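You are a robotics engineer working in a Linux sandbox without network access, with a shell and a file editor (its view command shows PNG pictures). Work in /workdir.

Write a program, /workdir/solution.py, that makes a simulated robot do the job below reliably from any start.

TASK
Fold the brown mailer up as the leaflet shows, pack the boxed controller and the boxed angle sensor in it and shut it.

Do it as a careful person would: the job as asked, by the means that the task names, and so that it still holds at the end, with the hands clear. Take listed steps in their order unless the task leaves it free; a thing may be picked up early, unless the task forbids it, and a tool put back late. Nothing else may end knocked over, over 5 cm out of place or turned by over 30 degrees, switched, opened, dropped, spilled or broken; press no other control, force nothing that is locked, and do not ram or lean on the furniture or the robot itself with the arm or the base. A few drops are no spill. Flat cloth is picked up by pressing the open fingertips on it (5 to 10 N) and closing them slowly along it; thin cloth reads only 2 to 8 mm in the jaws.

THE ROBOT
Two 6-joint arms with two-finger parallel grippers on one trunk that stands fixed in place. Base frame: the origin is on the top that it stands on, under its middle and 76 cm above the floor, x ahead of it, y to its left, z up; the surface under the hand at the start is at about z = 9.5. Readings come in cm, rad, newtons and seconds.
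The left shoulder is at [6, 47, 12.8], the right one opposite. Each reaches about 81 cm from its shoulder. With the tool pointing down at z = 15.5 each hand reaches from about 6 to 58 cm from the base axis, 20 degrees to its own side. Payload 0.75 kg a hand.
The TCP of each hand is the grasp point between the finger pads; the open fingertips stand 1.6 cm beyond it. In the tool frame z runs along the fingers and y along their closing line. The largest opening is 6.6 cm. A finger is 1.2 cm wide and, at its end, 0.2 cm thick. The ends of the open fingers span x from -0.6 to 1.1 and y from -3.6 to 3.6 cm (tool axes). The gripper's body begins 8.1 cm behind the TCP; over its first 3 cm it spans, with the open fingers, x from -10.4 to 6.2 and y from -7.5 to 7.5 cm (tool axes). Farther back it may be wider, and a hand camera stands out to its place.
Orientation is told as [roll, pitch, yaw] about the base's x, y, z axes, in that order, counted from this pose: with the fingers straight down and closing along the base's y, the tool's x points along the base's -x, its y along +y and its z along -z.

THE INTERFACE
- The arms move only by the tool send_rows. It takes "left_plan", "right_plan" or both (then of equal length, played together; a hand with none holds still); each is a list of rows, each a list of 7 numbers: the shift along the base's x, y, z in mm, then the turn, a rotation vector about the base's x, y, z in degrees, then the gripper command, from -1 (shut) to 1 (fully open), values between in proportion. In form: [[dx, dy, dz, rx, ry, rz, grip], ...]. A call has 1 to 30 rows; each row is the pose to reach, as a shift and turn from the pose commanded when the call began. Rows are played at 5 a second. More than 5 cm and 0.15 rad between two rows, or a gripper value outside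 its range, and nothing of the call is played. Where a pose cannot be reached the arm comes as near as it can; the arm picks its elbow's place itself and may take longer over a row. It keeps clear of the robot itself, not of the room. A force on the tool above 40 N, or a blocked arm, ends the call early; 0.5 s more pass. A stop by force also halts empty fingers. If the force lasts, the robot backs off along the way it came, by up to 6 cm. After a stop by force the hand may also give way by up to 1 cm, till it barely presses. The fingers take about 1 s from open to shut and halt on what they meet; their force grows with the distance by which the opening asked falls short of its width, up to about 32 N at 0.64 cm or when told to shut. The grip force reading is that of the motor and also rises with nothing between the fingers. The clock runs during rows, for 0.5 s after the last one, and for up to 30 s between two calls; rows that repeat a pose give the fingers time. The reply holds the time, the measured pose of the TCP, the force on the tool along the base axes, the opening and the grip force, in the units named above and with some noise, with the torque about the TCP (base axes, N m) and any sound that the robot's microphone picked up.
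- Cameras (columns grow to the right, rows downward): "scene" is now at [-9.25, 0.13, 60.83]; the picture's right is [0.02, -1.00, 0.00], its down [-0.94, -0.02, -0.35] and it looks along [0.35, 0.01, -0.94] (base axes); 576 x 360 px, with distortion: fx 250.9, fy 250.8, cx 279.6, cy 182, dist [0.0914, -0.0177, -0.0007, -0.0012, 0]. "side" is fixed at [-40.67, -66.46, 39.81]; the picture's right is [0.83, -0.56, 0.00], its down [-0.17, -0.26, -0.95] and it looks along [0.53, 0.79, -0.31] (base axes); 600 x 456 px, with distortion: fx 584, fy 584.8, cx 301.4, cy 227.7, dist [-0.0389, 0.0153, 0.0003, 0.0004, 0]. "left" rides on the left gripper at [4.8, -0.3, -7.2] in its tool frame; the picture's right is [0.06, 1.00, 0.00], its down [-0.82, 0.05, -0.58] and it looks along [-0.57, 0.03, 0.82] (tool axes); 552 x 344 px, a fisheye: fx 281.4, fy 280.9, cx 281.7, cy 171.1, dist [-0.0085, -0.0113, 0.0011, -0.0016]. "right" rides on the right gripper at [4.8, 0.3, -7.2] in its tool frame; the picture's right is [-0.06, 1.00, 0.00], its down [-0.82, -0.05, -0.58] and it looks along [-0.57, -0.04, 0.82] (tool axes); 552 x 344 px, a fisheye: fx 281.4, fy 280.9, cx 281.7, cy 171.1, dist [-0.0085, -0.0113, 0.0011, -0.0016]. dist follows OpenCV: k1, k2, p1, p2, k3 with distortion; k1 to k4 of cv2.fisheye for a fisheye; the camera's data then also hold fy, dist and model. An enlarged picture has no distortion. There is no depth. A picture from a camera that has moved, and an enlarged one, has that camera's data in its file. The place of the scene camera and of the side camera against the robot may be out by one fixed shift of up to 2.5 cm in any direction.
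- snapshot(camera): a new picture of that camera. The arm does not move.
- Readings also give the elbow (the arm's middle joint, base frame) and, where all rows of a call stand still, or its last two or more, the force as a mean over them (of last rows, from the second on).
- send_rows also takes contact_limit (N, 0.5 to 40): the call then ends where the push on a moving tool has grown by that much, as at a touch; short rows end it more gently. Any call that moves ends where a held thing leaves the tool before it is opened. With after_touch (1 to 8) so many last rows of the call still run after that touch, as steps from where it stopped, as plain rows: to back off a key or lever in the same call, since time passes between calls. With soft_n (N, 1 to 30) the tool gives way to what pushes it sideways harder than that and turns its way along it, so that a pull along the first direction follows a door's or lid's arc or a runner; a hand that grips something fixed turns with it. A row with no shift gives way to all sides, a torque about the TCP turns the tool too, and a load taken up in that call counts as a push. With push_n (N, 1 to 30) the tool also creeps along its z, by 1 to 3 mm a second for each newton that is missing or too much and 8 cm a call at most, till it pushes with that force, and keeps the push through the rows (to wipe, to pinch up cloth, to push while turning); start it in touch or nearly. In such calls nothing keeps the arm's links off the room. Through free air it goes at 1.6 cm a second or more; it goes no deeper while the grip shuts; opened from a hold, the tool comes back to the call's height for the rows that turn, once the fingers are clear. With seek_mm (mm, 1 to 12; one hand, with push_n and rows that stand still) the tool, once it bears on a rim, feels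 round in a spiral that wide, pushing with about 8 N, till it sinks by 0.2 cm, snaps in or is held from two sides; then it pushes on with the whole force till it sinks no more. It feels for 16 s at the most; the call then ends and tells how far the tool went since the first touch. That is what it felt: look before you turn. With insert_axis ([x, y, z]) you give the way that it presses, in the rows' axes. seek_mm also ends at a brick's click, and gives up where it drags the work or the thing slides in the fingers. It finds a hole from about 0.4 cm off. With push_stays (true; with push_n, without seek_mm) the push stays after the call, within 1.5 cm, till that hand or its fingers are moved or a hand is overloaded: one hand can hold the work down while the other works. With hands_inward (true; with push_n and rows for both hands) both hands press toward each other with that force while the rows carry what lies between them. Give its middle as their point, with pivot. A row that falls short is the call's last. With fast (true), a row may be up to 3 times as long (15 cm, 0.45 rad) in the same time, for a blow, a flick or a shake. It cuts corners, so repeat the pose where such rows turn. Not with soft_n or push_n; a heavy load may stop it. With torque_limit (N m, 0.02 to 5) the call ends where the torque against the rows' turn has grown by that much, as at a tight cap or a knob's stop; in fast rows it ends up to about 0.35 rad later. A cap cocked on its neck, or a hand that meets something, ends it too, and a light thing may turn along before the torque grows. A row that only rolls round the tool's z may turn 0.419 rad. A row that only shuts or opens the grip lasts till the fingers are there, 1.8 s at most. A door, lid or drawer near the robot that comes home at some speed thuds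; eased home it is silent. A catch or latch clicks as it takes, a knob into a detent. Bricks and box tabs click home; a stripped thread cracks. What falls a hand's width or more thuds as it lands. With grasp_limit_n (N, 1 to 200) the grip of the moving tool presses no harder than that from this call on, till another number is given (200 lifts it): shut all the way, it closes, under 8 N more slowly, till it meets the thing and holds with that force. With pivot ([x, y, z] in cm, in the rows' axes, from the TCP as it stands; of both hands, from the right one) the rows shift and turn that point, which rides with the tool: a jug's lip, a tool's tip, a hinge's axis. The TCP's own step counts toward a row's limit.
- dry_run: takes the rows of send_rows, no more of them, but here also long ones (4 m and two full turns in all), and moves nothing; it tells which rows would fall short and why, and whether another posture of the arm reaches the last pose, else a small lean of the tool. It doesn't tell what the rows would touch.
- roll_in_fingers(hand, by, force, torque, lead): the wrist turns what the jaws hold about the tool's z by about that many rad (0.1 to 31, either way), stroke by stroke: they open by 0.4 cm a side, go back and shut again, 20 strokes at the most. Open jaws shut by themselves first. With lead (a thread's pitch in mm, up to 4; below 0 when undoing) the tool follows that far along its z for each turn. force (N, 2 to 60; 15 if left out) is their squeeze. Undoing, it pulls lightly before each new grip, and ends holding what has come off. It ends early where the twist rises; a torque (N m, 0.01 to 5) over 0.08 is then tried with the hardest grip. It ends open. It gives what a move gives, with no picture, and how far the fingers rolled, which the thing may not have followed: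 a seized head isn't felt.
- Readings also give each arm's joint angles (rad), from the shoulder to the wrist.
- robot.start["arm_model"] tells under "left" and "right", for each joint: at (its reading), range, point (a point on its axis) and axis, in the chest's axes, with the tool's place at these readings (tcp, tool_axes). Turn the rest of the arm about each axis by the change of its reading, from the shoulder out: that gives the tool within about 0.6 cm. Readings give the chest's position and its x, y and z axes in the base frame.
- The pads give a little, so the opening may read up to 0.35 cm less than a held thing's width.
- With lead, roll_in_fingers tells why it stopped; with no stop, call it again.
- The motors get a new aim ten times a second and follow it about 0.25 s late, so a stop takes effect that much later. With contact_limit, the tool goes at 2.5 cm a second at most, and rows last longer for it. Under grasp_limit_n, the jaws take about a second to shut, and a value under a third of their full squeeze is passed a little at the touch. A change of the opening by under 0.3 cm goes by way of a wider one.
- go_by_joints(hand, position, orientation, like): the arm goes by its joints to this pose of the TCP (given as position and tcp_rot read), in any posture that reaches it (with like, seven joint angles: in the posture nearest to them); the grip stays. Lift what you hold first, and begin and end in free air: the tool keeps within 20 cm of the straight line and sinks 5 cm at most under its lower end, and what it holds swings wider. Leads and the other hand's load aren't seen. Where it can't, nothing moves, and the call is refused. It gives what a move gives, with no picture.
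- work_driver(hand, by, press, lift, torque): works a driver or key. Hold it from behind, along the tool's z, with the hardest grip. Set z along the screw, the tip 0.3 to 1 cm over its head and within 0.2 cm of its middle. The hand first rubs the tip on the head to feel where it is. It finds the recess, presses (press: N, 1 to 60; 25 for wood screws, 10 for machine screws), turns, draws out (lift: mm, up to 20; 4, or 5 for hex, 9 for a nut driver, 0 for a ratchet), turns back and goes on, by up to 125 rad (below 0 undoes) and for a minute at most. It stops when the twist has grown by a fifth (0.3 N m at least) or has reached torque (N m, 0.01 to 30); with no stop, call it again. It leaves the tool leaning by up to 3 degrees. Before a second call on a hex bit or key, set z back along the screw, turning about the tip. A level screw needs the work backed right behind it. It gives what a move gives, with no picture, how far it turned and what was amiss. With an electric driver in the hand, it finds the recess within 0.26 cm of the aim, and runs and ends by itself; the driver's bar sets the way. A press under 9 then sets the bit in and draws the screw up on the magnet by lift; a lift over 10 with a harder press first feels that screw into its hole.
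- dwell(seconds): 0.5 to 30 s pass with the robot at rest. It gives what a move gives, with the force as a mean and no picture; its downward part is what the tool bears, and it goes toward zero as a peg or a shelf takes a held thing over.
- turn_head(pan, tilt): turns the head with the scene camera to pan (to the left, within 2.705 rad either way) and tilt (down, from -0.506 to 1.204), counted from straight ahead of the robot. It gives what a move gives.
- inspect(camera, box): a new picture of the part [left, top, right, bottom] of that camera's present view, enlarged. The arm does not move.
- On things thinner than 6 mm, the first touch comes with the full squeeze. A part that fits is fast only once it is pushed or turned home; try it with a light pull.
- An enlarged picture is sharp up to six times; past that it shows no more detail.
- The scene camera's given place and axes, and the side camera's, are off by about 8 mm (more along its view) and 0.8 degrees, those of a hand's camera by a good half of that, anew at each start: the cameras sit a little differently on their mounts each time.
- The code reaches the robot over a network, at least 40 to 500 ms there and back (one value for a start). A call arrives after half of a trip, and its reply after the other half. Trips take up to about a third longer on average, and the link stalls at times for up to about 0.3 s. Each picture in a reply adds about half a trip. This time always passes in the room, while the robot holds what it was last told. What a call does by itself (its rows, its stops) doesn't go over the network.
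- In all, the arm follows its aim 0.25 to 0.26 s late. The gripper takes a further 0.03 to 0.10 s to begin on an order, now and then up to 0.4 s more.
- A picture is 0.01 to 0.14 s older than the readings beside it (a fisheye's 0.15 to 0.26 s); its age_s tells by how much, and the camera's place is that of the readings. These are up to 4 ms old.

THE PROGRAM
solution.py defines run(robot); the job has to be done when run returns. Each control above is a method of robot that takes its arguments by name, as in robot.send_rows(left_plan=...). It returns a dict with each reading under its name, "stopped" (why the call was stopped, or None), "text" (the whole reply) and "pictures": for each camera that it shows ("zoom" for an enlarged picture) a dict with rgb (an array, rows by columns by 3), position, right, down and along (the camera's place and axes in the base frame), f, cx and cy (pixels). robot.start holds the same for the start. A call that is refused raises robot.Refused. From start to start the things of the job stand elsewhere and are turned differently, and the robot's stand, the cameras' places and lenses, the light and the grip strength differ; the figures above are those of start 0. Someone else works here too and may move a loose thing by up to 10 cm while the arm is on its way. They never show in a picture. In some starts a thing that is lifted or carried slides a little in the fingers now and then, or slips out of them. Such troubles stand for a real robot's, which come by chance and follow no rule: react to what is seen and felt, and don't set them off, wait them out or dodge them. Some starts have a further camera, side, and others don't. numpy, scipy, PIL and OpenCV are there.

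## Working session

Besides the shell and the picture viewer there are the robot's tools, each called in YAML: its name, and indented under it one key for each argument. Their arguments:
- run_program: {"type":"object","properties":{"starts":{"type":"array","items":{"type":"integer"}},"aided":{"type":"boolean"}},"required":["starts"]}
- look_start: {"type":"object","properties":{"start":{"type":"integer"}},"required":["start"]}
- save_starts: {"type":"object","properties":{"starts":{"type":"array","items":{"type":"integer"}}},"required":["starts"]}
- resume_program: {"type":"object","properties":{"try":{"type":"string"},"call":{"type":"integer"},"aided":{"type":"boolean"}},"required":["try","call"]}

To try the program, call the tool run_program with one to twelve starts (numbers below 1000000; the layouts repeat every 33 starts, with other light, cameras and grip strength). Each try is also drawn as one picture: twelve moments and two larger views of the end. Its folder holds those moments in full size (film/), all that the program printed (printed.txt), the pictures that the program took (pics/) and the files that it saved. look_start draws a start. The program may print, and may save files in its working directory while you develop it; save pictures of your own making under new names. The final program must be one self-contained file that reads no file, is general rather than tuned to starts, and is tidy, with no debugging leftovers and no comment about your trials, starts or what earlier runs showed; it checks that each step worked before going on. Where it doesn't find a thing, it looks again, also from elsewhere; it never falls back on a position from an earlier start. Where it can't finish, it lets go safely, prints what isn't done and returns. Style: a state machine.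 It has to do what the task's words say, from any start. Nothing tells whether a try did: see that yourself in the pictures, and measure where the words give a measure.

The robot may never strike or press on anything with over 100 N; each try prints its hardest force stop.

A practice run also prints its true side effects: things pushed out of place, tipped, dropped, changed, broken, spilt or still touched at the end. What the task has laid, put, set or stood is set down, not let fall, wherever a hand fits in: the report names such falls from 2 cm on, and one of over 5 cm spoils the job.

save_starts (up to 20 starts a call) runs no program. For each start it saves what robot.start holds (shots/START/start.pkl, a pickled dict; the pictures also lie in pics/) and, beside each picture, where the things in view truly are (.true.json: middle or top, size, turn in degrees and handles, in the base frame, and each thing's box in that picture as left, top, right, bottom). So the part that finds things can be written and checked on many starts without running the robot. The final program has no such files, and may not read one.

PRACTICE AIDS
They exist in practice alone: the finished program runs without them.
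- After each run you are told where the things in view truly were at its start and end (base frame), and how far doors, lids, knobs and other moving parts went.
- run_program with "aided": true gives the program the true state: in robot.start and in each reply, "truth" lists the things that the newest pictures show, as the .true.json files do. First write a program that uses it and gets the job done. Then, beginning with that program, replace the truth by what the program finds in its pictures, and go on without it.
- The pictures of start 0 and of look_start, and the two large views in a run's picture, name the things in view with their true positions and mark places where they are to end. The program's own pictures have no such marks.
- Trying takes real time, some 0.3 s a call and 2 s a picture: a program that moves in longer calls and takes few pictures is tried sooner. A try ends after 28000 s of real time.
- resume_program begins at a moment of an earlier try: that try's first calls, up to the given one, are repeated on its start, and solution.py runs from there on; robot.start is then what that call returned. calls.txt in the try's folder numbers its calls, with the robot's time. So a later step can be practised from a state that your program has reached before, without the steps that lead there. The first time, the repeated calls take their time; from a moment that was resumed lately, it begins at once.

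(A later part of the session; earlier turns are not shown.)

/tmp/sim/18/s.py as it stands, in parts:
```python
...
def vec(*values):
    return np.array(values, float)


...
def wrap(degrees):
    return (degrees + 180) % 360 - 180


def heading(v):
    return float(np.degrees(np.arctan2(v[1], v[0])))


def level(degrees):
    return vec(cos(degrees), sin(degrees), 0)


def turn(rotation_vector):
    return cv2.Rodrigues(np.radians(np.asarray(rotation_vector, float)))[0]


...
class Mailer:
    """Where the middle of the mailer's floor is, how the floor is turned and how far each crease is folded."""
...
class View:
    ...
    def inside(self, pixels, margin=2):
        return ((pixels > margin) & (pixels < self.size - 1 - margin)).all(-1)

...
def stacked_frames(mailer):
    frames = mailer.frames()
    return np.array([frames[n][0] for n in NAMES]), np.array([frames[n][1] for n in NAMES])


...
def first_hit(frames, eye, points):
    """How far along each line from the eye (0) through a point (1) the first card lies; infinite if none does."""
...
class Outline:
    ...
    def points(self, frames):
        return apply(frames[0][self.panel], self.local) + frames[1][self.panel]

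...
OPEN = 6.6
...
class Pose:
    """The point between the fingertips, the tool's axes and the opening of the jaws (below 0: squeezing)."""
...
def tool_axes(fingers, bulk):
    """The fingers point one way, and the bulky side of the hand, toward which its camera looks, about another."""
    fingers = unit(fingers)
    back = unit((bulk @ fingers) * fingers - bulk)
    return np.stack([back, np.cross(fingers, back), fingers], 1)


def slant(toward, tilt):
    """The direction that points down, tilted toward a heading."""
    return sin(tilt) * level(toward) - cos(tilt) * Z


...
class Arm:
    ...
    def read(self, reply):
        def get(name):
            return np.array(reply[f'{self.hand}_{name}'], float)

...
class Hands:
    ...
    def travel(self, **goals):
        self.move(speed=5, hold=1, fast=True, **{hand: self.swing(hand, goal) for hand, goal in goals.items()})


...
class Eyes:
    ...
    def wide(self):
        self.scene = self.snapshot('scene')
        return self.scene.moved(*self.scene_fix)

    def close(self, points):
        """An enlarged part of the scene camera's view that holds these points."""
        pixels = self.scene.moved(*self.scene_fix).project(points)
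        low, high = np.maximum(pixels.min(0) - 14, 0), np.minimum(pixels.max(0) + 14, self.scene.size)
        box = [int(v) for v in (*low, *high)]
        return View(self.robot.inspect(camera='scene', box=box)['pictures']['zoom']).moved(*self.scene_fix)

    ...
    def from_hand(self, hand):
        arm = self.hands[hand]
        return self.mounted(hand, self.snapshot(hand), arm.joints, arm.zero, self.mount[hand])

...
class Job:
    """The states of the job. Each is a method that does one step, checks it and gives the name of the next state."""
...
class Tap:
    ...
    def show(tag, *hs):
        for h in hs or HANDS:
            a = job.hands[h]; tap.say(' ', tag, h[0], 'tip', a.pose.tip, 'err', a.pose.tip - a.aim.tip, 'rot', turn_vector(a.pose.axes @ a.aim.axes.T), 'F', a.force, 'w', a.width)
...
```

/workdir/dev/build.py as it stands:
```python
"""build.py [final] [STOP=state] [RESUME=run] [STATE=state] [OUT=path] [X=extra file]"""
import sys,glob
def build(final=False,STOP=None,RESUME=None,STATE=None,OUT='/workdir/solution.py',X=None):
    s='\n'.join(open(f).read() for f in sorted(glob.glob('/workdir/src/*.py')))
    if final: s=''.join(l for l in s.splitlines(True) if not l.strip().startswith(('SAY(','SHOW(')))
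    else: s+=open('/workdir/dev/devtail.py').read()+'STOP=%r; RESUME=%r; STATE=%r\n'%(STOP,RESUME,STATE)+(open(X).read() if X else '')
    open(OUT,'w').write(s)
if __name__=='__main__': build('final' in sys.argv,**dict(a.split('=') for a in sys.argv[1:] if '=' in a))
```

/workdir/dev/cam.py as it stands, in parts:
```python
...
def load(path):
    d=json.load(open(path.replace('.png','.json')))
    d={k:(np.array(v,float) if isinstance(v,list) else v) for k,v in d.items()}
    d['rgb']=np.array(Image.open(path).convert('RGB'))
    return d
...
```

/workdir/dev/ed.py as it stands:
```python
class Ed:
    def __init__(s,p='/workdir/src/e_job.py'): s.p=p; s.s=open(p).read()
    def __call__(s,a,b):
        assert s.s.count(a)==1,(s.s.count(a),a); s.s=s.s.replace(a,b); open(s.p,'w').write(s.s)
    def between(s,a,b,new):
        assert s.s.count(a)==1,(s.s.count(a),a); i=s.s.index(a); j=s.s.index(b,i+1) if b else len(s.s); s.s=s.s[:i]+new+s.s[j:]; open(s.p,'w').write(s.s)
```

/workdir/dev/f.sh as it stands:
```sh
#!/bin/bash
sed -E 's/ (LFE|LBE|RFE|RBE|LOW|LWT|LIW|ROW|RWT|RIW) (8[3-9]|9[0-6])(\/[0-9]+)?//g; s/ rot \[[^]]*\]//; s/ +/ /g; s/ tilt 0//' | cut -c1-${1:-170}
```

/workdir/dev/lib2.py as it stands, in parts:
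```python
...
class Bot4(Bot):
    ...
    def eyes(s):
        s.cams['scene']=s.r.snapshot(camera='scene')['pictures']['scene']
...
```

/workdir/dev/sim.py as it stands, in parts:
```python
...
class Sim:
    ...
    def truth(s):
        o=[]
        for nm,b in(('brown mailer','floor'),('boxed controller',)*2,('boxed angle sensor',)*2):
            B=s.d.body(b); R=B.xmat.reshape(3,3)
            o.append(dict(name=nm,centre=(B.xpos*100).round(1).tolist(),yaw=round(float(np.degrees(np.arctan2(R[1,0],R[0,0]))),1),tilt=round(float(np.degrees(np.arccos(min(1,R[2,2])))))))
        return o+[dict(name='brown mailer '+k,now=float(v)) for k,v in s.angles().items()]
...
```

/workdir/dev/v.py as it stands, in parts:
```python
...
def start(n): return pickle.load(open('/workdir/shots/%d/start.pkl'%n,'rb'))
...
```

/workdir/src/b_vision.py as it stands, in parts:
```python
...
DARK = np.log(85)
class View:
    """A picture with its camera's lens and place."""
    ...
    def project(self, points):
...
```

resume_program:
  try: "051_start6"
  call: 208
  aided: true

```text
start 6: the program ran to its end; ended at 574 s after 87 calls; force stops 0; side effects: none; picture: runs/054_start6/film.png
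truly, at the start (base frame, cm): brown mailer middle [10.2, 20.3, 0.1], turned -81.0 degrees; boxed controller middle [19.2, -19.4, 1.4], turned -35.0 degrees; brown mailer inside top [10.6, 20.3, 0.3], turned -81.0 degrees; boxed angle sensor middle [14.2, -26.6, 1.4], turned -35.0 degrees; red crocodile clip middle [40.9, -7.8, 20.3], turned -85.0 degrees; red battery lead middle [34.3, -5.0, 12.0]; lead battery middle [44.3, -8.1, 14.9], turned -85.0 degrees; mailer leaflet middle [48.7, 32.6, 13.3], turned -86.0 degrees; red motor switch middle [28.8, -21.0, 11.8], turned to 12.0 degrees (shut -12.0, open 12.0); black battery lead middle [40.1, -22.7, 13.5]; black switch box middle [28.8, -21.0, 10.5], turned -90.0 degrees; grey usb plug middle [47.6, -19.5, 11.7], turned 75.0 degrees; grey usb cable middle [49.0, -1.1, 4.1]; loose-ended white wire middle [40.4, -27.4, 12.0]; blue controller board middle [46.9, -24.5, 14.4], turned 57.0 degrees; thin red wire middle [42.2, -27.9, 11.8]
truly, at the end (base frame, cm): brown mailer middle [13.9, 15.4, 0.1], turned 168.0 degrees; boxed controller middle [19.2, -19.4, 1.4], turned -35.0 degrees; boxed angle sensor middle [14.2, -26.6, 1.4], turned -35.0 degrees; brown mailer lid middle [13.9, 15.4, 6.3], turned to 90.5 degrees (shut 90.0, open 0.0); brown mailer back wall middle [12.9, 10.7, 3.3], turned to 91.0 degrees (shut 90.0, open 0.0); brown mailer tuck flap middle [14.9, 20.0, 3.3], turned to 88.9 degrees (shut 90.0, open 0.0); brown mailer left wall top middle [21.7, 13.7, 6.4], turned to 93.3 degrees (shut 90.0, open 0.0); brown mailer front wall middle [15.0, 20.4, 3.2], turned to 85.5 degrees (shut 90.0, open 0.0); brown mailer right wall top middle [6.1, 17.1, 6.4], turned to 94.3 degrees (shut 90.0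, open 0.0); brown mailer left lid wing middle [20.8, 13.8, 4.0], turned to 93.5 degrees (shut 90.0, open 0.0); brown mailer right lid wing middle [7.0, 16.8, 4.0], turned to 93.4 degrees (shut 90.0, open 0.0); brown mailer left front ear middle [22.3, 16.7, 3.2], turned to 89.4 degrees (shut 90.0, open 0.0); brown mailer left inner wall middle [21.4, 13.8, 3.3], turned to 86.0 degrees (shut 90.0, open 0.0); brown mailer left outer wall middle [22.0, 13.7, 3.3], turned to 89.6 degrees (shut 90.0, open 0.0); brown mailer right front ear middle [6.8, 20.0, 3.2], turned to 89.4 degrees (shut 90.0, open 0.0); brown mailer right inner wall middle [6.5, 17.0, 3.3], turned to 85.0 degrees (shut 90.0, open 0.0)
truly, parts that move: red motor switch turns from -12 (shut) to 12 (open) degrees: 12 at the start, 12 to 12 on the way, 12 at the end; brown mailer tuck flap turns from 90 (shut) to 0 (open) degrees: 0.6 at the start, -0.5 to 125.4 on the way, 88.9 at the end; brown mailer left lid wing turns from 90 (shut) to 0 (open) degrees: 1.2 at the start, 1.2 to 172 on the way, 93.5 at the end; brown mailer right lid wing turns from 90 (shut) to 0 (open) degrees: 0.5 at the start, 0.5 to 172 on the way, 93.4 at the end; brown mailer lid turns from 90 (shut) to 0 (open) degrees: 0.1 at the start, -0.1 to 91.7 on the way, 90.5 at the end; brown mailer right wall top turns from 90 (shut) to 0 (open) degrees: 95 at the start, 94.3 to 95 on the way, 94.3 at the end; brown mailer right inner wall turns from 90 (shut) to 0 (open) degrees: 84.3 at the start, 84.3 to 85 on the way, 85 at the end; brown mailer right outer wall turns from 90 (shut) to 0 (open) degrees: 89.5 at the start, 89.5 to 89.6 on the way, 89.5 at the end
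```

```bash
cd /workdir && cat $(ls -d runs/* | tail -1)/log.txt | dev/f.sh 200
```

```text
416 #0 TEXT ['2.89 times; it has an f, cx and cy of its own']
416 #208 resumed 423.3 turn_to_pack
423 #208 STATE turn_to_pack
430 #213 look 213 0.98 at [10.07 10.73 0.1 ] yaw 150.9 err [-0.03 0.33 0. ] -0.1 FW 87/88 BW 86
435 #215 hold l tip [ 7.34 5.23 18.25] err [ 0.34 0.01 -0.09] F [ 0.2 -1.8 0.4] w 0.15
443 #218 look 206 0.98 at [12.48 16.88 0.1 ] yaw 21.1 err [ 0.08 0.28 -0.1 ] 0.1 FW 88 BW 84/85
443 #218 STATE fold_wing
450 #221 look 229 0.95 at [ 7.88 17.9 0.1 ] yaw -57.3 err [0.08 0.3 0. ] -0.3 FW 88 BW 84/85
453 #222 hold l tip [13.48 21.16 18.25] err [ 0.31 -0.13 -0.09] F [-1.3 1.6 -0.3] w 0.18
465 #227 swept l tip [13.4 21.45 18.24] err [ 0.29 -0.01 0.3 ] F [ 1. -0.5 5.3] w 0.18
465 #227 swept r tip [14.56 16.58 10.75] err [-0.08 0.21 -0.02] F [-0.1 -2. 0.6] w 3.4
465 #228 PEEK swept ([7.7, 18.0, 0.2], -58.0, 1) RLWi 133 FW 88 BW 85
467 #229 pinched l tip [13.24 21.31 18.24] err [ 0.13 -0.15 0.29] F [ 0.3 -4. 3.8] w 0.18
467 #229 pinched r tip [15.05 16.86 10.78] err [-0.29 0.05 0.06] F [-1.3 0. 0.3] w 0.55
467 #231 PEEK pinched ([7.2, 17.4, 0.5], -58.0, 4) RLWi 172 FW 88 BW 86
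471 #234 look 316 0.89 at [ 7.66 18.03 0.14] yaw -57.3 err [ 0.16 0.33 -0.26] -0.3 tilt 3 FW 88 BW 84/86 RLWi 107/94
477 #236 STATE fold_wing
488 #240 look 132 0.98 at [12.84 17.86 0.1 ] yaw 107.9 err [0.04 0.26 0. ] -0.1 FW 88 BW 86/86 RLWi 107/94
490 #241 hold l tip [ 7.09 15.85 18.18] err [ 0.12 -0.13 -0.18] F [ 0.1 2.5 -0.5] w 0.16
502 #246 swept l tip [ 7.04 16.17 18.16] err [0.07 0.01 0.2 ] F [-0.1 -2.8 5.3] w 0.16
502 #246 swept r tip [10.06 11.72 10.76] err [ 0.18 -0. -0.04] F [-0.3 -4.4 0.6] w 3.45
502 #247 PEEK swept ([12.9, 17.9, 0.1], 109.0, 0) LLWi 132 RLWi 94 FW 88 BW 86
504 #248 pinched l tip [ 7.08 16.15 18.14] err [ 0.11 -0.01 0.19] F [-0.1 -5.8 3.4] w 0.16
504 #248 pinched r tip [ 9.12 11.61 10.76] err [0.03 0.14 0.03] F [1.9 9.3 0.1] w 0.49
504 #250 PEEK pinched ([13.0, 17.8, 0.4], 108.0, 3) LLWi 172 RLWi 94 L 5 FW 88 BW 86
509 #253 look 234 0.89 at [13.08 18.06 0.28] yaw 108.0 err [-0.02 0.16 0.08] -0.0 tilt 1 FW 87 BW 87/86 LLWi 118/94 RLWi 107/94
514 #255 STATE fold_tuck
520 #258 look 135 0.97 at [13.97 14.74 0.1 ] yaw 168.5 err [ 0.07 0.24 -0. ] -0.5 FW 87 BW 87/86 LLWi 118/94 RLWi 107/94
523 #259 hold l tip [12.98 9.28 18.21] err [ 0.11 -0.1 -0.17] F [ 0.6 -3.6 0.6] w 0.14
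526 #260 tuck l tip [13.41 11.06 17.31] err [0.07 0.02 0.2 ] F [ 2.4 -1.9 5.8] w 0.14
526 #261 PEEK tuck ([13.9, 14.5, 0.2], 169.0, 1) TF 45 LLWi 94 RLWi 94 L 5 FW 88 BW 86
530 #262 tuck l tip [13.51 11.74 15.45] err [ 0.03 -0. 0.19] F [-0.6 0.8 7.2] w 0.14
530 #263 PEEK tuck ([13.9, 14.3, 0.1], 168.0, 0) TF 94 LLWi 94 RLWi 94 L 6 FW 88 BW 86
537 #267 look 193 0.98 at [13.85 14.64 0.1 ] yaw 167.6 err [0.05 0.24 0. ] -0.4 FW 87/88 BW 86 TF 49/48 LLWi 118/94 RLWi 107/94
537 #267 STATE shut_lid
540 #270 look 194 0.99 at [13.84 14.64 0.1 ] yaw 167.6 err [0.04 0.24 0. ] -0.4 FW 87/88 BW 86 TF 49/48 LLWi 118/94 RLWi 107/94
555 #276 backed l tip [13.97 15.39 13.22] err [-0.01 0.15 0.12] F [ 0.4 -1.6 2.9] w 3.74
555 #276 backed r tip [12.79 9.46 5.21] err [ 0.08 -0.03 0.13] F [-0.8 -3.6 -0.2] w 0.03
555 #278 PEEK backed ([13.8, 14.4, 0.1], 168.0, 0) TF 95 LLWi 94 RLWi 93 L 31 BW 91
558 #279 leant l tip [14.03 15.4 10.41] err [0.02 0.01 0. ] F [0.6 0.3 6.6] w 3.45
558 #279 leant r tip [12.8 9.56 5.27] err [0.09 0.08 0.19] F [-0.3 -3.8 1.3] w 0.03
558 #281 PEEK leant ([13.8, 14.4, 0.1], 167.0, 0) TF 125 LLWi 94 RLWi 93 L 40 FW 88 BW 91
562 #282 entered l tip [14.25 16.42 7.87] err [-0.03 -0.22 0.28] F [ 1.1 -3.1 2.6] w 4.15
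562 #282 entered r tip [12.79 9.62 5.3 ] err [0.08 0.13 0.21] F [ 0.2 -2. 0.4] w 0.03
562 #284 PEEK entered ([13.9, 14.6, 0.1], 168.0, 0) TF 124 LLWi 94 RLWi 93 L 64 FW 88 BW 91
567 #287 shut l tip [14.56 18.65 6.2 ] err [-0.18 -0.11 0.17] F [-1.9 1.6 15.9] w 6.54
567 #289 PEEK shut ([13.9, 15.4, 0.1], 168.0, 0) TF 88 LLWi 94 RLWi 93 L 92 FW 86 BW 91
570 #292 PEEK free ([13.9, 15.4, 0.1], 168.0, 0) TF 89 LLWi 94 RLWi 93 L 90 FW 86 BW 91
581 #295 PEEK later ([13.9, 15.4, 0.1], 168.0, 0) TF 89 LLWi 94 RLWi 93 L 90 FW 86 BW 91
581 #295 END done cpu 182
```

```bash
cd /workdir && ls runs/054_start6/film runs/054_start6/pics | tr '\n' ' '; cat dev/mont.py
```

```text
runs/054_start6/film: 00_416s.png 01_441s.png 02_459s.png 03_484s.png 04_495s.png 05_519s.png 06_522s.png 07_551s.png 08_555s.png 09_560s.png 10_574s.png 11_574s.png  runs/054_start6/pics: 249_zoom.json 249_zoom.png 254_zoom.json 254_zoom.png 259_zoom.json 259_zoom.png 263_zoom.json 263_zoom.png 270_scene.json 270_scene.png 272_scene.json 272_scene.png 273_right.json 273_right.png 275_right.json 275_right.png 276_zoom.json 276_zoom.png 282_zoom.json 282_zoom.png 290_scene.json 290_scene.png 292_scene.json 292_scene.png 293_right.json 293_right.png 295_right.json 295_right.png 296_zoom.json 296_zoom.png 301_zoom.json 301_zoom.png 304_scene.json 304_scene.png 306_scene.json 306_scene.png 310_zoom.json 310_zoom.png 313_zoom.json 313_zoom.png 320_scene.json 320_scene.png 321_left.json 321_left.png 323_scene.json 323_scene.png 324_left.json 324_left.png 326_scene.json 326_scene.png 327_left.json 327_left.png 331_scene.json 331_scene.png 332_left.json 332_left.png 334_scene.json 334_scene.png 335_left.json 335_left.png 337_scene.json 337_scene.png 338_left.json 338_left.png import sys,glob
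from PIL import Image, ImageDraw
def mont(files,cols,out,w=None):
    ims=[Image.open(f).convert('RGB') for f in files]
    if w: ims=[m.resize((w,int(m.size[1]*w/m.size[0])),Image.LANCZOS) for m in ims]
    W=max(m.size[0] for m in ims);H=max(m.size[1] for m in ims)
    M=Image.new('RGB',(W*cols,H*((len(ims)+cols-1)//cols)))
    for i,m in enumerate(ims):
        ImageDraw.Draw(m).text((3,3),files[i].split('/')[-1],fill=(255,0,0))
        M.paste(m,((i%cols)*W,(i//cols)*H))
    M.save(out)
if __name__=='__main__':
    mont(sys.argv[3:],int(sys.argv[1]),'/tmp/m.png',int(sys.argv[2]) or None)
```

```bash
cd /workdir/runs/054_start6 && python3 ../../dev/mont.py 3 440 film/07* film/09* film/11* pics/313_zoom.png pics/337_scene.png pics/338_left.png
```

```text
(no output)
```

View /tmp/m.png

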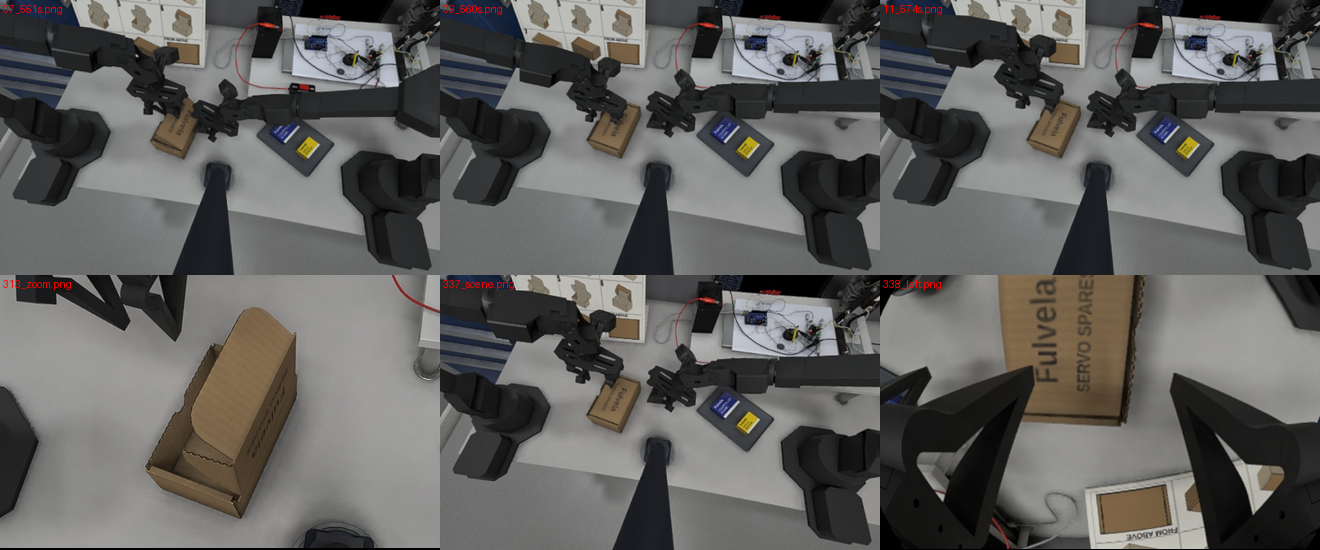

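```bash
cd /workdir && ls shots | wc -l && python3 - <<'E'
import json,glob
for n in range(33):
    T={}
    for f in glob.glob('shots/%d/pics/*.true.json'%n):
        t=json.load(open(f)); T.update({x['name']:x for x in (t if isinstance(t,list) else t['things'])})
    b,y=T['boxed controller'],T['boxed angle sensor']; s=T.get('black switch box',{})
    print(n,b['centre'][:2],b['yaw'],y['centre'][:2],y['yaw'],b['size'],y['size'],'sw',s.get('centre'), [k for k in T if 'tray' in k])
print(b)
E
python3 dev/mont.py 4 330 shots/{0,5,11,12,15,19,20,27}/pics/000_scene.png
```

```text
33
0 [14.7, -19.6] -27.0 [10.7, -27.3] -27.0 [7.8, 5.6, 2.0] [6.2, 4.0, 1.9] sw [28.8, -21.0, 10.5] []
1 [19.4, -23.3] -79.0 [10.9, -24.9] -79.0 [7.8, 5.6, 2.0] [6.2, 4.0, 1.9] sw [28.8, -21.0, 10.5] []
2 [10.2, -19.0] -100.0 [1.6, -17.6] -100.0 [7.8, 5.6, 2.0] [6.2, 4.0, 1.9] sw [28.8, -21.0, 10.5] []
3 [8.9, -21.3] 60.0 [16.4, -25.6] 60.0 [7.8, 5.6, 2.0] [6.2, 4.0, 1.9] sw [28.8, -21.0, 10.5] []
4 [11.9, -23.2] -137.0 [5.9, -16.8] -137.0 [7.8, 5.6, 2.0] [6.2, 4.0, 1.9] sw [28.8, -21.0, 10.5] []
5 [8.8, -22.1] 173.0 [9.8, -13.5] 173.0 [7.8, 5.6, 2.0] [6.2, 4.0, 1.9] sw None []
6 [19.2, -19.4] -35.0 [14.2, -26.6] -35.0 [7.8, 5.6, 2.0] [6.2, 4.0, 1.9] sw [28.8, -21.0, 10.5] []
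7 [13.5, -15.0] -80.0 [4.9, -16.4] -80.0 [7.8, 5.6, 2.0] [6.2, 4.0, 1.9] sw [28.8, -21.0, 10.5] []
8 [11.3, -20.4] 13.0 [13.2, -28.9] 13.0 [7.8, 5.6, 2.0] [6.2, 4.0, 1.9] sw [28.8, -21.0, 10.5] []
9 [17.9, -17.1] -106.0 [9.5, -14.8] -106.0 [7.8, 5.6, 2.0] [6.2, 4.0, 1.9] sw [28.8, -21.0, 10.5] []
10 [12.2, -30.9] -172.0 [11.0, -22.2] -172.0 [7.8, 5.6, 2.0] [6.2, 4.0, 1.9] sw None []
11 [13.6, -16.5] -96.0 [5.0, -15.5] -96.0 [7.8, 5.6, 2.0] [6.2, 4.0, 1.9] sw None []
12 [0.8, -16.8] 58.0 [8.1, -21.4] 58.0 [7.8, 5.6, 2.0] [6.2, 4.0, 1.9] sw None []
13 [1.1, -24.3] 152.0 [5.2, -16.6] 152.0 [7.8, 5.6, 2.0] [6.2, 4.0, 1.9] sw None []
14 [15.9, -22.3] -25.0 [12.2, -30.2] -25.0 [7.8, 5.6, 2.0] [6.2, 4.0, 1.9] sw [28.8, -21.0, 10.5] []
15 [9.8, -17.3] 30.0 [14.2, -24.8] 30.0 [7.8, 5.6, 2.0] [6.2, 4.0, 1.9] sw [23.8, -16.0, 10.5] []
16 [17.2, -18.3] -99.0 [8.6, -16.9] -99.0 [7.8, 5.6, 2.0] [6.2, 4.0, 1.9] sw [28.8, -21.0, 10.5] []
17 [14.2, -20.7] -61.0 [6.5, -24.8] -61.0 [7.8, 5.6, 2.0] [6.2, 4.0, 1.9] sw None []
18 [8.6, -22.5] -96.0 [-0.1, -21.6] -96.0 [7.8, 5.6, 2.0] [6.2, 4.0, 1.9] sw [28.8, -21.0, 10.5] []
19 [2.6, -15.7] -12.0 [0.8, -24.2] -12.0 [7.8, 5.6, 2.0] [6.2, 4.0, 1.9] sw None []
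20 [16.5, -8.5] 11.0 [18.2, -17.0] 11.0 [7.8, 5.6, 2.0] [6.2, 4.0, 1.9] sw None []
21 [15.9, -24.1] -155.0 [12.2, -16.2] -155.0 [7.8, 5.6, 2.0] [6.2, 4.0, 1.9] sw [28.8, -21.0, 10.5] []
22 [12.8, -26.4] -146.0 [7.9, -19.2] -146.0 [7.8, 5.6, 2.0] [6.2, 4.0, 1.9] sw [28.8, -21.0, 10.5] []
23 [3.7, -20.8] 122.0 [11.1, -16.3] 122.0 [7.8, 5.6, 2.0] [6.2, 4.0, 1.9] sw [28.8, -21.0, 10.5] []
24 [14.3, -19.5] 169.0 [15.9, -10.9] 169.0 [7.8, 5.6, 2.0] [6.2, 4.0, 1.9] sw [28.8, -11.0, 10.5] []
25 [13.7, -15.7] -95.0 [5.0, -14.9] -95.0 [7.8, 5.6, 2.0] [6.2, 4.0, 1.9] sw None []
26 [1.9, -17.8] 102.0 [10.4, -15.9] 102.0 [7.8, 5.6, 2.0] [6.2, 4.0, 1.9] sw [28.8, -21.0, 10.5] []
27 [5.5, -17.4] -10.0 [3.9, -25.9] -10.0 [7.8, 5.6, 2.0] [6.2, 4.0, 1.9] sw None []
28 [14.8, -25.4] -134.0 [8.5, -19.3] -134.0 [7.8, 5.6, 2.0] [6.2, 4.0, 1.9] sw [28.8, -21.0, 10.5] []
29 [6.4, -22.6] 100.0 [14.9, -21.1] 100.0 [7.8, 5.6, 2.0] [6.2, 4.0, 1.9] sw [28.8, -21.0, 10.5] []
30 [13.4, -19.7] -93.0 [4.7, -19.3] -93.0 [7.8, 5.6, 2.0] [6.2, 4.0, 1.9] sw [28.8, -21.0, 10.5] []
31 [10.6, -26.7] 134.0 [16.8, -20.6] 134.0 [7.8, 5.6, 2.0] [6.2, 4.0, 1.9] sw [28.8, -21.0, 10.5] []
32 [3.8, -26.1] -178.0 [3.5, -17.4] -178.0 [7.8, 5.6, 2.0] [6.2, 4.0, 1.9] sw None []
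{'name': 'boxed controller', 'centre': [3.8, -26.1, 1.4], 'size': [7.8, 5.6, 2.0], 'yaw': -178.0, 'tilt': 0, 'foot_top_z': [0.4, 2.4]}
```

View /tmp/m.png

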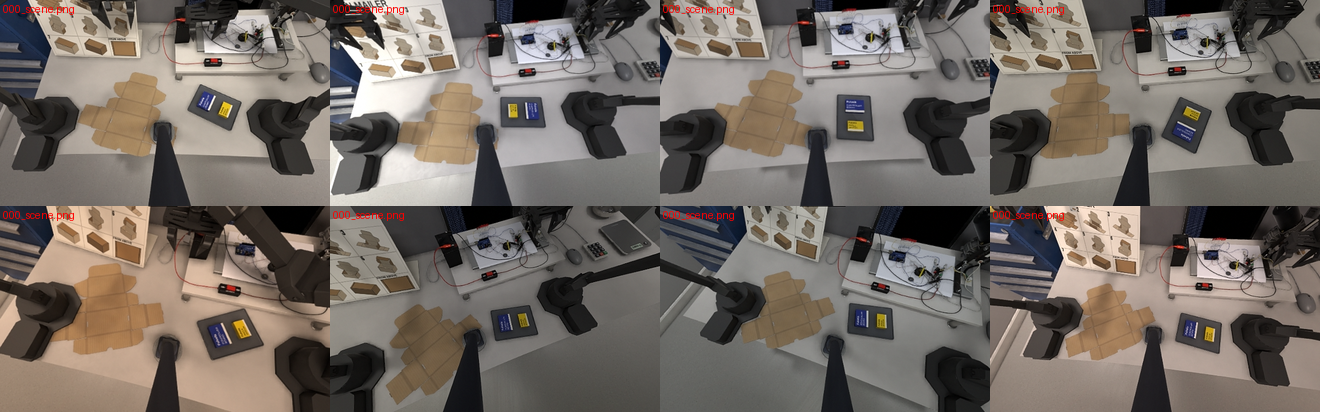

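```bash
cd /workdir && cat > /tmp/col.py <<'E'
import json,glob,pickle,sys
exec(open('/workdir/src/a_geometry.py').read()); exec(open('/workdir/src/b_vision.py').read())
np.set_printoptions(precision=2,suppress=True,linewidth=170)
tiles=[]
for n in range(33):
    st=pickle.load(open('shots/%d/start.pkl'%n,'rb')); v=View(st['pictures']['scene'])
    t=json.load(open('shots/%d/pics/000_scene.true.json'%n)); T={x['name']:x for x in (t if isinstance(t,list) else t['things'])}
    L=np.log(cv2.GaussianBlur(v.rgb.astype(np.float32),(0,0),.6)+10); C=np.dstack([L[...,0]-L[...,2],L[...,1]-L[...,2]]); med=np.median(C[L[...,0]>DARK],0); C-=med
    o=[]
    for k in('boxed controller','boxed angle sensor'):
        if k not in T: continue
        b=T[k]; g=np.array([(x,y,0) for x in np.linspace(-.3,.3,9) for y in np.linspace(-.3,.3,9)])*b['size']@turn(b['yaw']*Z).T+b['centre']+Z
        p=v.project(g).round().astype(int); c=C[p[:,1],p[:,0]]; o+=[np.percentile(c[:,0],[20,50,80]),np.median(c[:,1]).round(2),np.median(v.rgb[p[:,1],p[:,0]],0).astype(int)]
    if n%3==0: print(n,med,*o)
    c=v.project(np.array(T['boxed controller']['centre'])).astype(int); tiles.append(cv2.resize(v.rgb[c[1]-50:c[1]+50,c[0]-50:c[0]+50],(160,160)))
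cv2.imwrite('/tmp/m.png',np.vstack([np.hstack(tiles[i*8:i*8+8]) for i in range(4)])[...,::-1])
E
python3 /tmp/col.py
```

```text
0 [0.12 0.06] [-0.97 -0.67 -0.48] -0.56 [ 60  65 127] [0.88 1.48 1.75] 1.37 [225 193  35]
3 [0.03 0.02] [-1.03 -0.76 -0.52] -0.63 [ 41  48 103] [1.39 1.57 1.7 ] 1.46 [180 159  26]
6 [0.02 0.01] [-0.72 -0.46 -0.07] -0.38 [ 65  70 113] [-0.07  0.08  1.29] 0.07 [154 134  68]
9 [-0.08 -0.03] [-0.79 -0.58 -0.47] -0.47 [ 45  55 111] [1.26 1.56 1.73] 1.44 [140 131  24]
12 [0.09 0.06] [-0.78 -0.51 -0.12] -0.42 [51 53 88] [-0.08  0.41  1.27] 0.35 [101  87  52]
15 [0.29 0.14] [-0.84 -0.51 -0.05] -0.42 [75 66 96] [-0.01  0.4   1.45] 0.35 [209 160  55]
18 [0.06 0.02] [-0.9  -0.42 -0.11] -0.34 [68 69 93] [-0.1   0.01  1.03] 0.03 [75 74 67]
21 [0.03 0.03] [-0.85 -0.64 -0.48] -0.53 [42 48 98] [0.89 1.5  1.69] 1.38 [151 134  26]
24 [0.1  0.07] [-0.83 -0.64 -0.44] -0.54 [42 46 84] [0.8  1.42 1.63] 1.32 [143 122  25]
27 [0.17 0.07] [-0.88 -0.62 -0.48] -0.52 [50 45 99] [1.16 1.53 1.74] 1.4 [194 159  27]
30 [-0.04 -0.01] [-0.9  -0.68 -0.47] -0.56 [ 60  72 144] [0.98 1.48 1.79] 1.36 [198 180  34]
```

View /tmp/m.png

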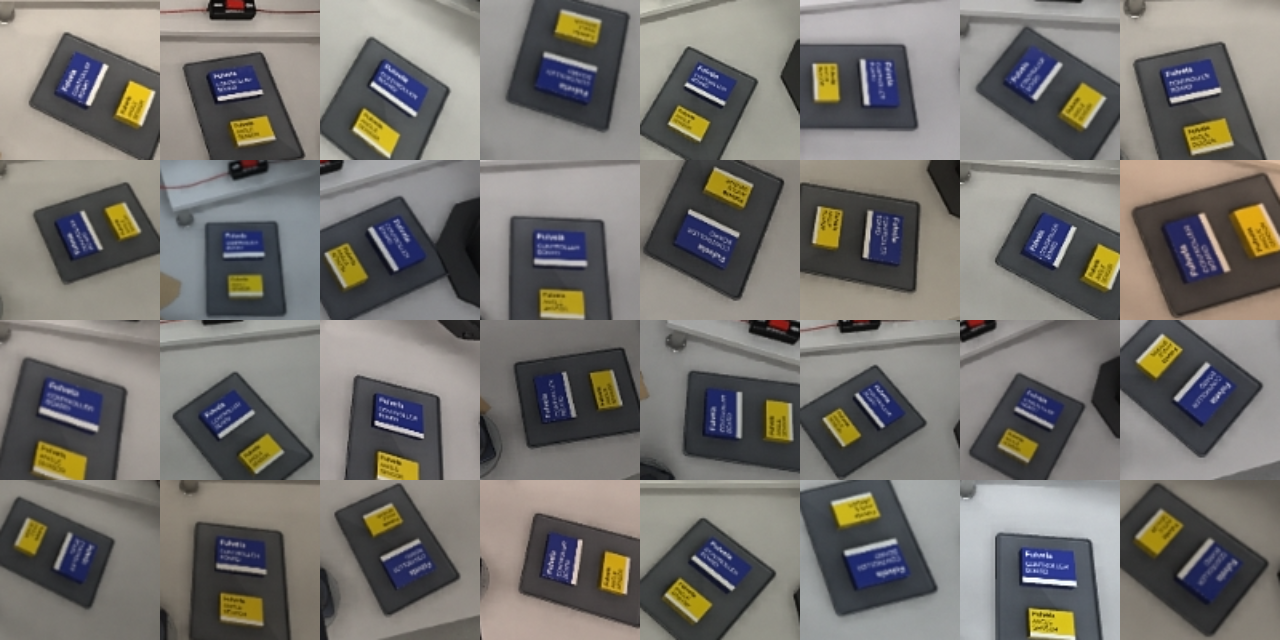

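```bash
cd /workdir && python3 - <<'E'
import sys; sys.path.insert(0,'dev')
from ed import Ed
e=Ed('src/a_geometry.py')
e("from scipy.optimize import least_squares","from scipy.optimize import least_squares, minimize")
e=Ed('src/b_vision.py')
e('''        red, _, blue = np.moveaxis(np.log(cv2.GaussianBlur(self.rgb.astype(np.float32), (0, 0), 0.6) + 10), 2, 0)
        self.layers = np.dstack([red - blue, blue, red])
''','''        red, green, blue = np.moveaxis(np.log(cv2.GaussianBlur(self.rgb.astype(np.float32), (0, 0), 0.6) + 10), 2, 0)
        self.layers = np.dstack([red - blue, blue, red])
        self.tints = np.dstack([red - blue, green - blue])
''')
e=Ed('dev/devtail.py'); e("if k != 'layers'}","if k not in ('layers', 'tints')}"); e("('Mailer', 'Arm', 'Pose', 'View')","('Mailer', 'Arm', 'Pose', 'View', 'Parcel')")
open('src/d_boxes.py','w').write('''# ---------------------------------------------------------------- the boxed parts

PARCELS = {'controller': vec(7.8, 5.6, 2.0), 'angle sensor': vec(6.2, 4.0, 1.9)}
BAND = 0.17
TRAY = 0.4
PITCH = 0.1


class Parcel:
    """A boxed part: the middle of its top, and its axes (along, across, up). A white band runs along its top."""

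    def __init__(self, name, top, axes):
        self.name, self.size, self.top, self.axes = name, PARCELS[name], top, axes

    def moved(self, shift, rotation_vector):
        return Parcel(self.name, self.top + self.axes @ shift, self.axes @ turn(rotation_vector))

    def at(self, shares):
        return self.top + np.array(shares) * self.size @ self.axes.T

    @property
    def corners(self):
        return self.at([(a, b, c) for a in (-0.5, 0.5) for b in (-0.5, 0.5) for c in (-1, 0)])

    def coloured_faces(self, eye):
        rim = [(-0.5, -0.5), (0.5, -0.5), (0.5, 0.5), (-0.5, 0.5)]
        faces = [self.at([(a, max(b, BAND - 0.5), 0) for a, b in rim])]
        for p, q in zip(rim, rim[1:] + rim[:1]):
            face = self.at([(*p, 0), (*q, 0), (*q, -1), (*p, -1)])
            faces += [face] if (eye - face[0]) @ self.axes @ vec(p[0] + q[0], p[1] + q[1], 0) > 0 else []
        return faces


class Patch:
    """The plane of a parcel's top, as far as `reach` round it: where a view shows that parcel's colour on it."""

    def __init__(self, view, parcel, reach, mailer):
        self.eye, self.axes = view.position, parcel.axes
        self.origin = parcel.top - parcel.axes @ vec(reach, reach, 0)
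        steps = np.arange(0, 2 * reach, PITCH)
        self.points = self.origin + np.dstack(np.meshgrid(steps, steps)) @ self.axes[:, :2].T
        pixels = view.project(self.points)
        cast = np.clip(np.median(view.tints[view.layers[..., 2] > DARK - 0.5], 0), -0.15, (0.3, 0.15))
        warmth, green = np.moveaxis(cv2.remap(view.tints, pixels.astype(np.float32), None, cv2.INTER_LINEAR) - cast, 2, 0)
        colour = (-0.2 - warmth) / 0.3 if parcel.name == 'controller' else (np.minimum(warmth, green) - 0.6) / 0.4
        hidden = first_hit(stacked_frames(mailer), self.eye, self.points.reshape(-1, 3)) < 1
        self.open = view.inside(pixels) & ~hidden.reshape(colour.shape)
        self.colour = (np.clip(colour, 0, 1) * self.open).astype(np.float32)

    def agreement(self, parcel):
        """The overlap, from 0 to 1, between the colour that is seen and what a parcel lying so would show."""
        drawn = np.zeros(self.colour.shape, np.uint8)
        eye = (self.eye - self.origin) @ self.axes
        for face in parcel.coloured_faces(self.eye):
            rays = (face - self.eye) @ self.axes
            corners = (eye - rays * eye[2] / rays[:, 2:])[:, :2] / PITCH
            cv2.fillConvexPoly(drawn, np.round(16 * corners).astype(np.int32), 255, cv2.LINE_AA, 4)
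        drawn = drawn * self.open / np.float32(255)
        return np.minimum(drawn, self.colour).sum() / max(np.maximum(drawn, self.colour).sum(), 500)

    def blobs(self):
        """The middle and the heading of each coloured area that is large enough to be a parcel."""
        solid = cv2.morphologyEx((self.colour > 0.5).astype(np.uint8), cv2.MORPH_CLOSE, np.ones((7, 7)))
        for contour in cv2.findContours(solid, cv2.RETR_EXTERNAL, cv2.CHAIN_APPROX_SIMPLE)[0]:
            if 6 < cv2.contourArea(contour) * PITCH ** 2 < 90:
                middle, _, angle = cv2.minAreaRect(contour)
                yield self.origin + self.axes @ vec(*middle, 0) * PITCH, self.axes @ turn(angle * Z)

    def fit(self, parcel, spread):
        """The parcel, shifted and turned in its own axes within about `spread` to agree best, and that agreement."""
        steps = np.diag(spread)[np.array(spread) > 0]

        def moved(x):
            return parcel.moved(*(x @ steps).reshape(2, 3))

        result = minimize(lambda x: 0.002 * x @ x - self.agreement(moved(x)), np.zeros(len(steps)), method='Nelder-Mead',
                          options=dict(initial_simplex=0.6 * np.eye(len(steps) + 1)[:, 1:], xatol=0.02, fatol=0.001))
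        return moved(result.x), self.agreement(moved(result.x))


def find_parcel(name, view, near, reach, mailer):
    """The parcel of that name, lying flat on the level of `near` and within `reach` of it; None if it is not seen."""
    best = (None, 0.6)
    for top, axes in Patch(view, Parcel(name, near + PARCELS[name][2] * Z, np.eye(3)), reach, mailer).blobs():
        patch = Patch(view, Parcel(name, top, axes), 7, mailer)
        for quarter in range(4):
            found = patch.fit(Parcel(name, top, axes @ turn(90 * quarter * Z)), (1, 1, 0, 0, 0, 10))
            best = max(best, found, key=lambda result: result[1])
    SAY('  parcel', name, best[0] and best[0].top, best[0] and round(heading(best[0].axes[:, 0]), 1), round(float(best[1]), 2))
    return best[0]


''')
E
cat > /tmp/col2.py <<'E'
import json,glob,pickle,sys,time
for f in 'a_geometry b_vision c_arms d_boxes'.split(): exec(open('/workdir/src/%s.py'%f).read())
np.set_printoptions(precision=2,suppress=True,linewidth=170)
L=[]; SAY=lambda *a:L.append(a[-1]); t0=time.time(); m=Mailer((12,22),-90)
for n in range(33):
    st=pickle.load(open('shots/%d/start.pkl'%n,'rb')); v=View(st['pictures']['scene'])
    t=json.load(open('shots/%d/pics/000_scene.true.json'%n)); T={x['name']:x for x in (t if isinstance(t,list) else t['things'])}
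    o=[]
    for k in PARCELS:
        p=find_parcel(k,v,vec(8,-18,TRAY),22,m); b=T.get('boxed '+k)
        o+=[(p.top-b['centre'])[:2],round(wrap(heading(p.axes[:,0])-b['yaw'])),L[-1]] if p and b else [None]
    print(n,*o,end=' | ' if n%2==0 else '\n')
print(time.time()-t0)
E
python3 /tmp/col2.py
```

```text
0 [0.25 0.05] 0 0.92 [0.17 0.23] -3 0.78 | 1 [0.5  1.66] -176 0.83 [0.22 1.46] -171 0.71
2 [-0.26  0.29] -178 0.8 [-0.36  0.65] -173 0.69 | 3 [ 0.31 -0.68] 0 0.92 [ 0.35 -0.69] -13 0.74
4 [-0.14  2.24] -1 0.84 [0.47 1.61] -177 0.66 | 5 [-0.44 -0.62] 178 0.84 [-0.57 -0.29] 174 0.69
6 [1.14 1.39] -1 0.91 [1.09 1.5 ] -3 0.82 | 7 [0.93 1.99] -178 0.83 [0.76 1.94] -174 0.74
8 [1.19 0.4 ] -1 0.9 [1.21 0.61] 7 0.77 | 9 [-0.86 -0.02] 0 0.76 [-0.04 -0.01] 176 0.62
10 [-0.1   1.12] 0 0.81 [0.08 0.23] 180 0.66 | 11 [-0.21  0.44] 180 0.8 [-0.39  0.62] -172 0.7
12 [0.47 2.24] 0 0.92 [0.45 2.37] -10 0.77 | 13 [-0.09 -1.23] 178 0.88 [-0.11 -0.96] 174 0.73
14 [ 0.2  -1.04] 1 0.93 [ 0.45 -1.25] -4 0.82 | 15 [-1.22  0.92] 0 0.92 [-1.38  0.95] -3 0.84
16 [-0.87  1.6 ] 0 0.8 [0.15 1.53] -172 0.7 | 17 [-1.2   3.48] -178 0.86 [-1.35  3.76] -177 0.74
18 [-1.46  0.62] -177 0.86 [-1.56  0.5 ] -174 0.72 | 19 [1.05 0.83] 0 0.93 [0.99 0.83] -2 0.77
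20 [-1.93 -0.61] -1 0.91 [-2.24 -0.2 ] -3 0.76 | 21 [-0.81  0.72] 1 0.79 [-0.38 -0.27] -159 0.65
22 [-1.1   1.21] 1 0.78 [-0.62  0.43] -174 0.63 | 23 [ 1.01 -0.86] 0 0.91 [ 0.89 -0.57] 3 0.81
24 [-0.03  0.02] 179 0.86 [0.11 0.24] 173 0.71 | 25 [ 2.04 -0.02] -178 0.84 [1.58 0.03] -174 0.72
26 [-0.54 -0.81] 0 0.91 [-0.54 -0.64] 5 0.8 | 27 [0.48 0.05] -1 0.92 [0.31 0.1 ] -6 0.79
28 [-0.51  0.44] 0 0.86 [ 0.29 -0.27] -177 0.68 | 29 [-0.29  0.94] 0 0.9 [-0.44  1.06] 7 0.76
30 [-1.15 -0.78] 0 0.83 [-0.13 -0.53] -173 0.73 | 31 [-2.1  -1.27] 179 0.89 [-1.57 -0.73] 3 0.76
32 [ 0.59 -0.25] -180 0.81 [ 0.51 -0.13] 178 0.69 | 85.96819186210632
```

```bash
cd /workdir && mkdir -p xp && cat > xp/boxes.py <<'E'
def boxes(self):
    tap=self.robot; self.eyes.wide(); b=tap.truth['boxed controller']; y=tap.truth['boxed angle sensor']
    c=(vec(*b['centre'])+y['centre'])/2
    self.eyes.close(np.array([c+(a,d,0) for a in(-12,12) for d in(-12,12)]))
    for tip,ax in ((c+(-2,0,10),tool_axes(-Z,level(b['yaw']+90))),(c+(0,0,10),tool_axes(-Z,level(b['yaw']+180))),(c+(2,8,7),tool_axes(slant(-100,15),level(180))),(c+(0,-6,7),tool_axes(slant(90,25),level(150)))):
        self.hands.travel(right=Pose(tip,ax,OPEN)); v=self.eyes.from_hand('right')
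        for k in PARCELS: find_parcel(k,v,c*[1,1,0]+TRAY*Z,14,self.mailer); SAY(tap.truth['boxed '+k])
    return 'done'
Job.boxes=boxes
E
python3 dev/build.py RESUME=051_start6@208 STATE=boxes X=xp/boxes.py
```

```text
(no output)
```

resume_program:
  try: "051_start6"
  call: 208
  aided: true

```text
start 6: the program ran to its end; ended at 429 s after 10 calls; force stops 0; side effects: none; picture: runs/055_start6/film.png
truly, at the start (base frame, cm): brown mailer middle [10.2, 20.3, 0.1], turned -81.0 degrees; boxed controller middle [19.2, -19.4, 1.4], turned -35.0 degrees; brown mailer inside top [10.6, 20.3, 0.3], turned -81.0 degrees; boxed angle sensor middle [14.2, -26.6, 1.4], turned -35.0 degrees; red crocodile clip middle [40.9, -7.8, 20.3], turned -85.0 degrees; red battery lead middle [34.3, -5.0, 12.0]; lead battery middle [44.3, -8.1, 14.9], turned -85.0 degrees; mailer leaflet middle [48.7, 32.6, 13.3], turned -86.0 degrees; red motor switch middle [28.8, -21.0, 11.8], turned to 12.0 degrees (shut -12.0, open 12.0); black battery lead middle [40.1, -22.7, 13.5]; black switch box middle [28.8, -21.0, 10.5], turned -90.0 degrees; grey usb plug middle [47.6, -19.5, 11.7], turned 75.0 degrees; grey usb cable middle [49.0, -1.1, 4.1]; loose-ended white wire middle [40.4, -27.4, 12.0]; blue controller board middle [46.9, -24.5, 14.4], turned 57.0 degrees; thin red wire middle [42.2, -27.9, 11.8]
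truly, at the end (base frame, cm): brown mailer middle [10.1, 10.4, 0.1], turned 151.0 degrees; boxed controller middle [19.2, -19.4, 1.4], turned -35.0 degrees; brown mailer inside top [9.9, 10.0, 0.3], turned 151.0 degrees; boxed angle sensor middle [14.2, -26.6, 1.4], turned -35.0 degrees; grey spares tray middle [16.8, -22.9, 0.5], turned -35.0 degrees; brown mailer tuck flap middle [7.0, 4.8, 18.6], turned to 0.6 degrees (shut 90.0, open 0.0); red supply lead middle [30.0, -35.0, 10.1]; black switch box middle [28.8, -21.0, 10.5], turned -90.0 degrees; red motor switch middle [28.8, -21.0, 11.8], turned to 12.0 degrees (shut -12.0, open 12.0); brown mailer right lid wing middle [-1.1, 9.9, 11.1], turned to 0.5 degrees (shut 90.0, open 0.0); brown mailer lid middle [7.2, 5.3, 11.1], turned to 0.1 degrees (shut 90.0, open 0.0); brown mailer right wall top middle [3.1, 14.2, 6.4], turned to 95.0 degrees (shut 90.0, open 0.0); black test lead middle [31.9, -44.3, 11.1]; black crocodile clip middle [36.7, -39.5, 12.6], turned -90.0 degrees; brown mailer right inner wall middle [3.4, 14.1, 3.3], turned to 84.3 degrees (shut 90.0, open 0.0); brown mailer right outer wall middle [2.9, 14.4, 3.3], turned to 89.5 degrees (shut 90.0, open 0.0)
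truly, parts that move: red motor switch turns from -12 (shut) to 12 (open) degrees: 12 at the start, 12 to 12 on the way, 12 at the end; brown mailer tuck flap turns from 90 (shut) to 0 (open) degrees: 0.6 at the start, 0.6 to 0.6 on the way, 0.6 at the end; brown mailer left lid wing turns from 90 (shut) to 0 (open) degrees: 1.2 at the start, 1.2 to 1.2 on the way, 1.2 at the end; brown mailer right lid wing turns from 90 (shut) to 0 (open) degrees: 0.5 at the start, 0.5 to 0.5 on the way, 0.5 at the end; brown mailer lid turns from 90 (shut) to 0 (open) degrees: 0.1 at the start, 0.1 to 0.1 on the way, 0.1 at the end; brown mailer right wall top turns from 90 (shut) to 0 (open) degrees: 95 at the start, 95 to 95 on the way, 95 at the end; brown mailer right inner wall turns from 90 (shut) to 0 (open) degrees: 84.3 at the start, 84.3 to 84.3 on the way, 84.3 at the end; brown mailer right outer wall turns from 90 (shut) to 0 (open) degrees: 89.5 at the start, 89.5 to 89.5 on the way, 89.5 at the end
```

```bash
cd /workdir && R=$(ls -d runs/* | tail -1); cat $R/log.txt | dev/f.sh 150; python3 dev/mont.py 3 0 $R/pics/*zoom.png $R/pics/*right.png
```

```text
416 #0 TEXT ['2.89 times; it has an f, cx and cy of its own']
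416 #208 resumed 423.3 boxes
423 #208 STATE boxes
426 #212 parcel controller [ 19.31 -19.11 2.4 ] -34.9 0.85
426 #212 {'name': 'boxed controller', 'centre': [19.2, -19.4, 1.4], 'size': [7.8, 5.6, 2.0], 'yaw': -35.0, 'tilt': 0, 'foot_top_z': [0.4, 2.4], 't': 2
426 #212 parcel angle sensor [ 14.39 -26.29 2.3 ] -33.9 0.93
426 #212 {'name': 'boxed angle sensor', 'centre': [14.2, -26.6, 1.4], 'size': [6.2, 4.0, 1.9], 'yaw': -35.0, 'tilt': 0, 'foot_top_z': [0.4, 2.3], 't':
430 #214 parcel controller [ 19.81 -18.32 2.4 ] 145.0 0.77
430 #214 {'name': 'boxed controller', 'centre': [19.2, -19.4, 1.4], 'size': [7.8, 5.6, 2.0], 'yaw': -35.0, 'tilt': 0, 'foot_top_z': [0.4, 2.4], 't': 2
430 #214 parcel angle sensor None None 0.6
430 #214 {'name': 'boxed angle sensor', 'centre': [14.2, -26.6, 1.4], 'size': [6.2, 4.0, 1.9], 'yaw': -35.0, 'tilt': 0, 'foot_top_z': [0.4, 2.3], 't':
433 #216 parcel controller [ 19.93 -19.71 2.4 ] -34.6 0.75
433 #216 {'name': 'boxed controller', 'centre': [19.2, -19.4, 1.4], 'size': [7.8, 5.6, 2.0], 'yaw': -35.0, 'tilt': 0, 'foot_top_z': [0.4, 2.4], 't': 2
433 #216 parcel angle sensor None None 0.6
433 #216 {'name': 'boxed angle sensor', 'centre': [14.2, -26.6, 1.4], 'size': [6.2, 4.0, 1.9], 'yaw': -35.0, 'tilt': 0, 'foot_top_z': [0.4, 2.3], 't':
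437 #218 parcel controller [ 19.28 -19.08 2.4 ] -34.8 0.85
437 #218 {'name': 'boxed controller', 'centre': [19.2, -19.4, 1.4], 'size': [7.8, 5.6, 2.0], 'yaw': -35.0, 'tilt': 0, 'foot_top_z': [0.4, 2.4], 't': 2
437 #218 parcel angle sensor None None 0.6
437 #218 {'name': 'boxed angle sensor', 'centre': [14.2, -26.6, 1.4], 'size': [6.2, 4.0, 1.9], 'yaw': -35.0, 'tilt': 0, 'foot_top_z': [0.4, 2.3], 't':
437 #218 END done cpu 22
```

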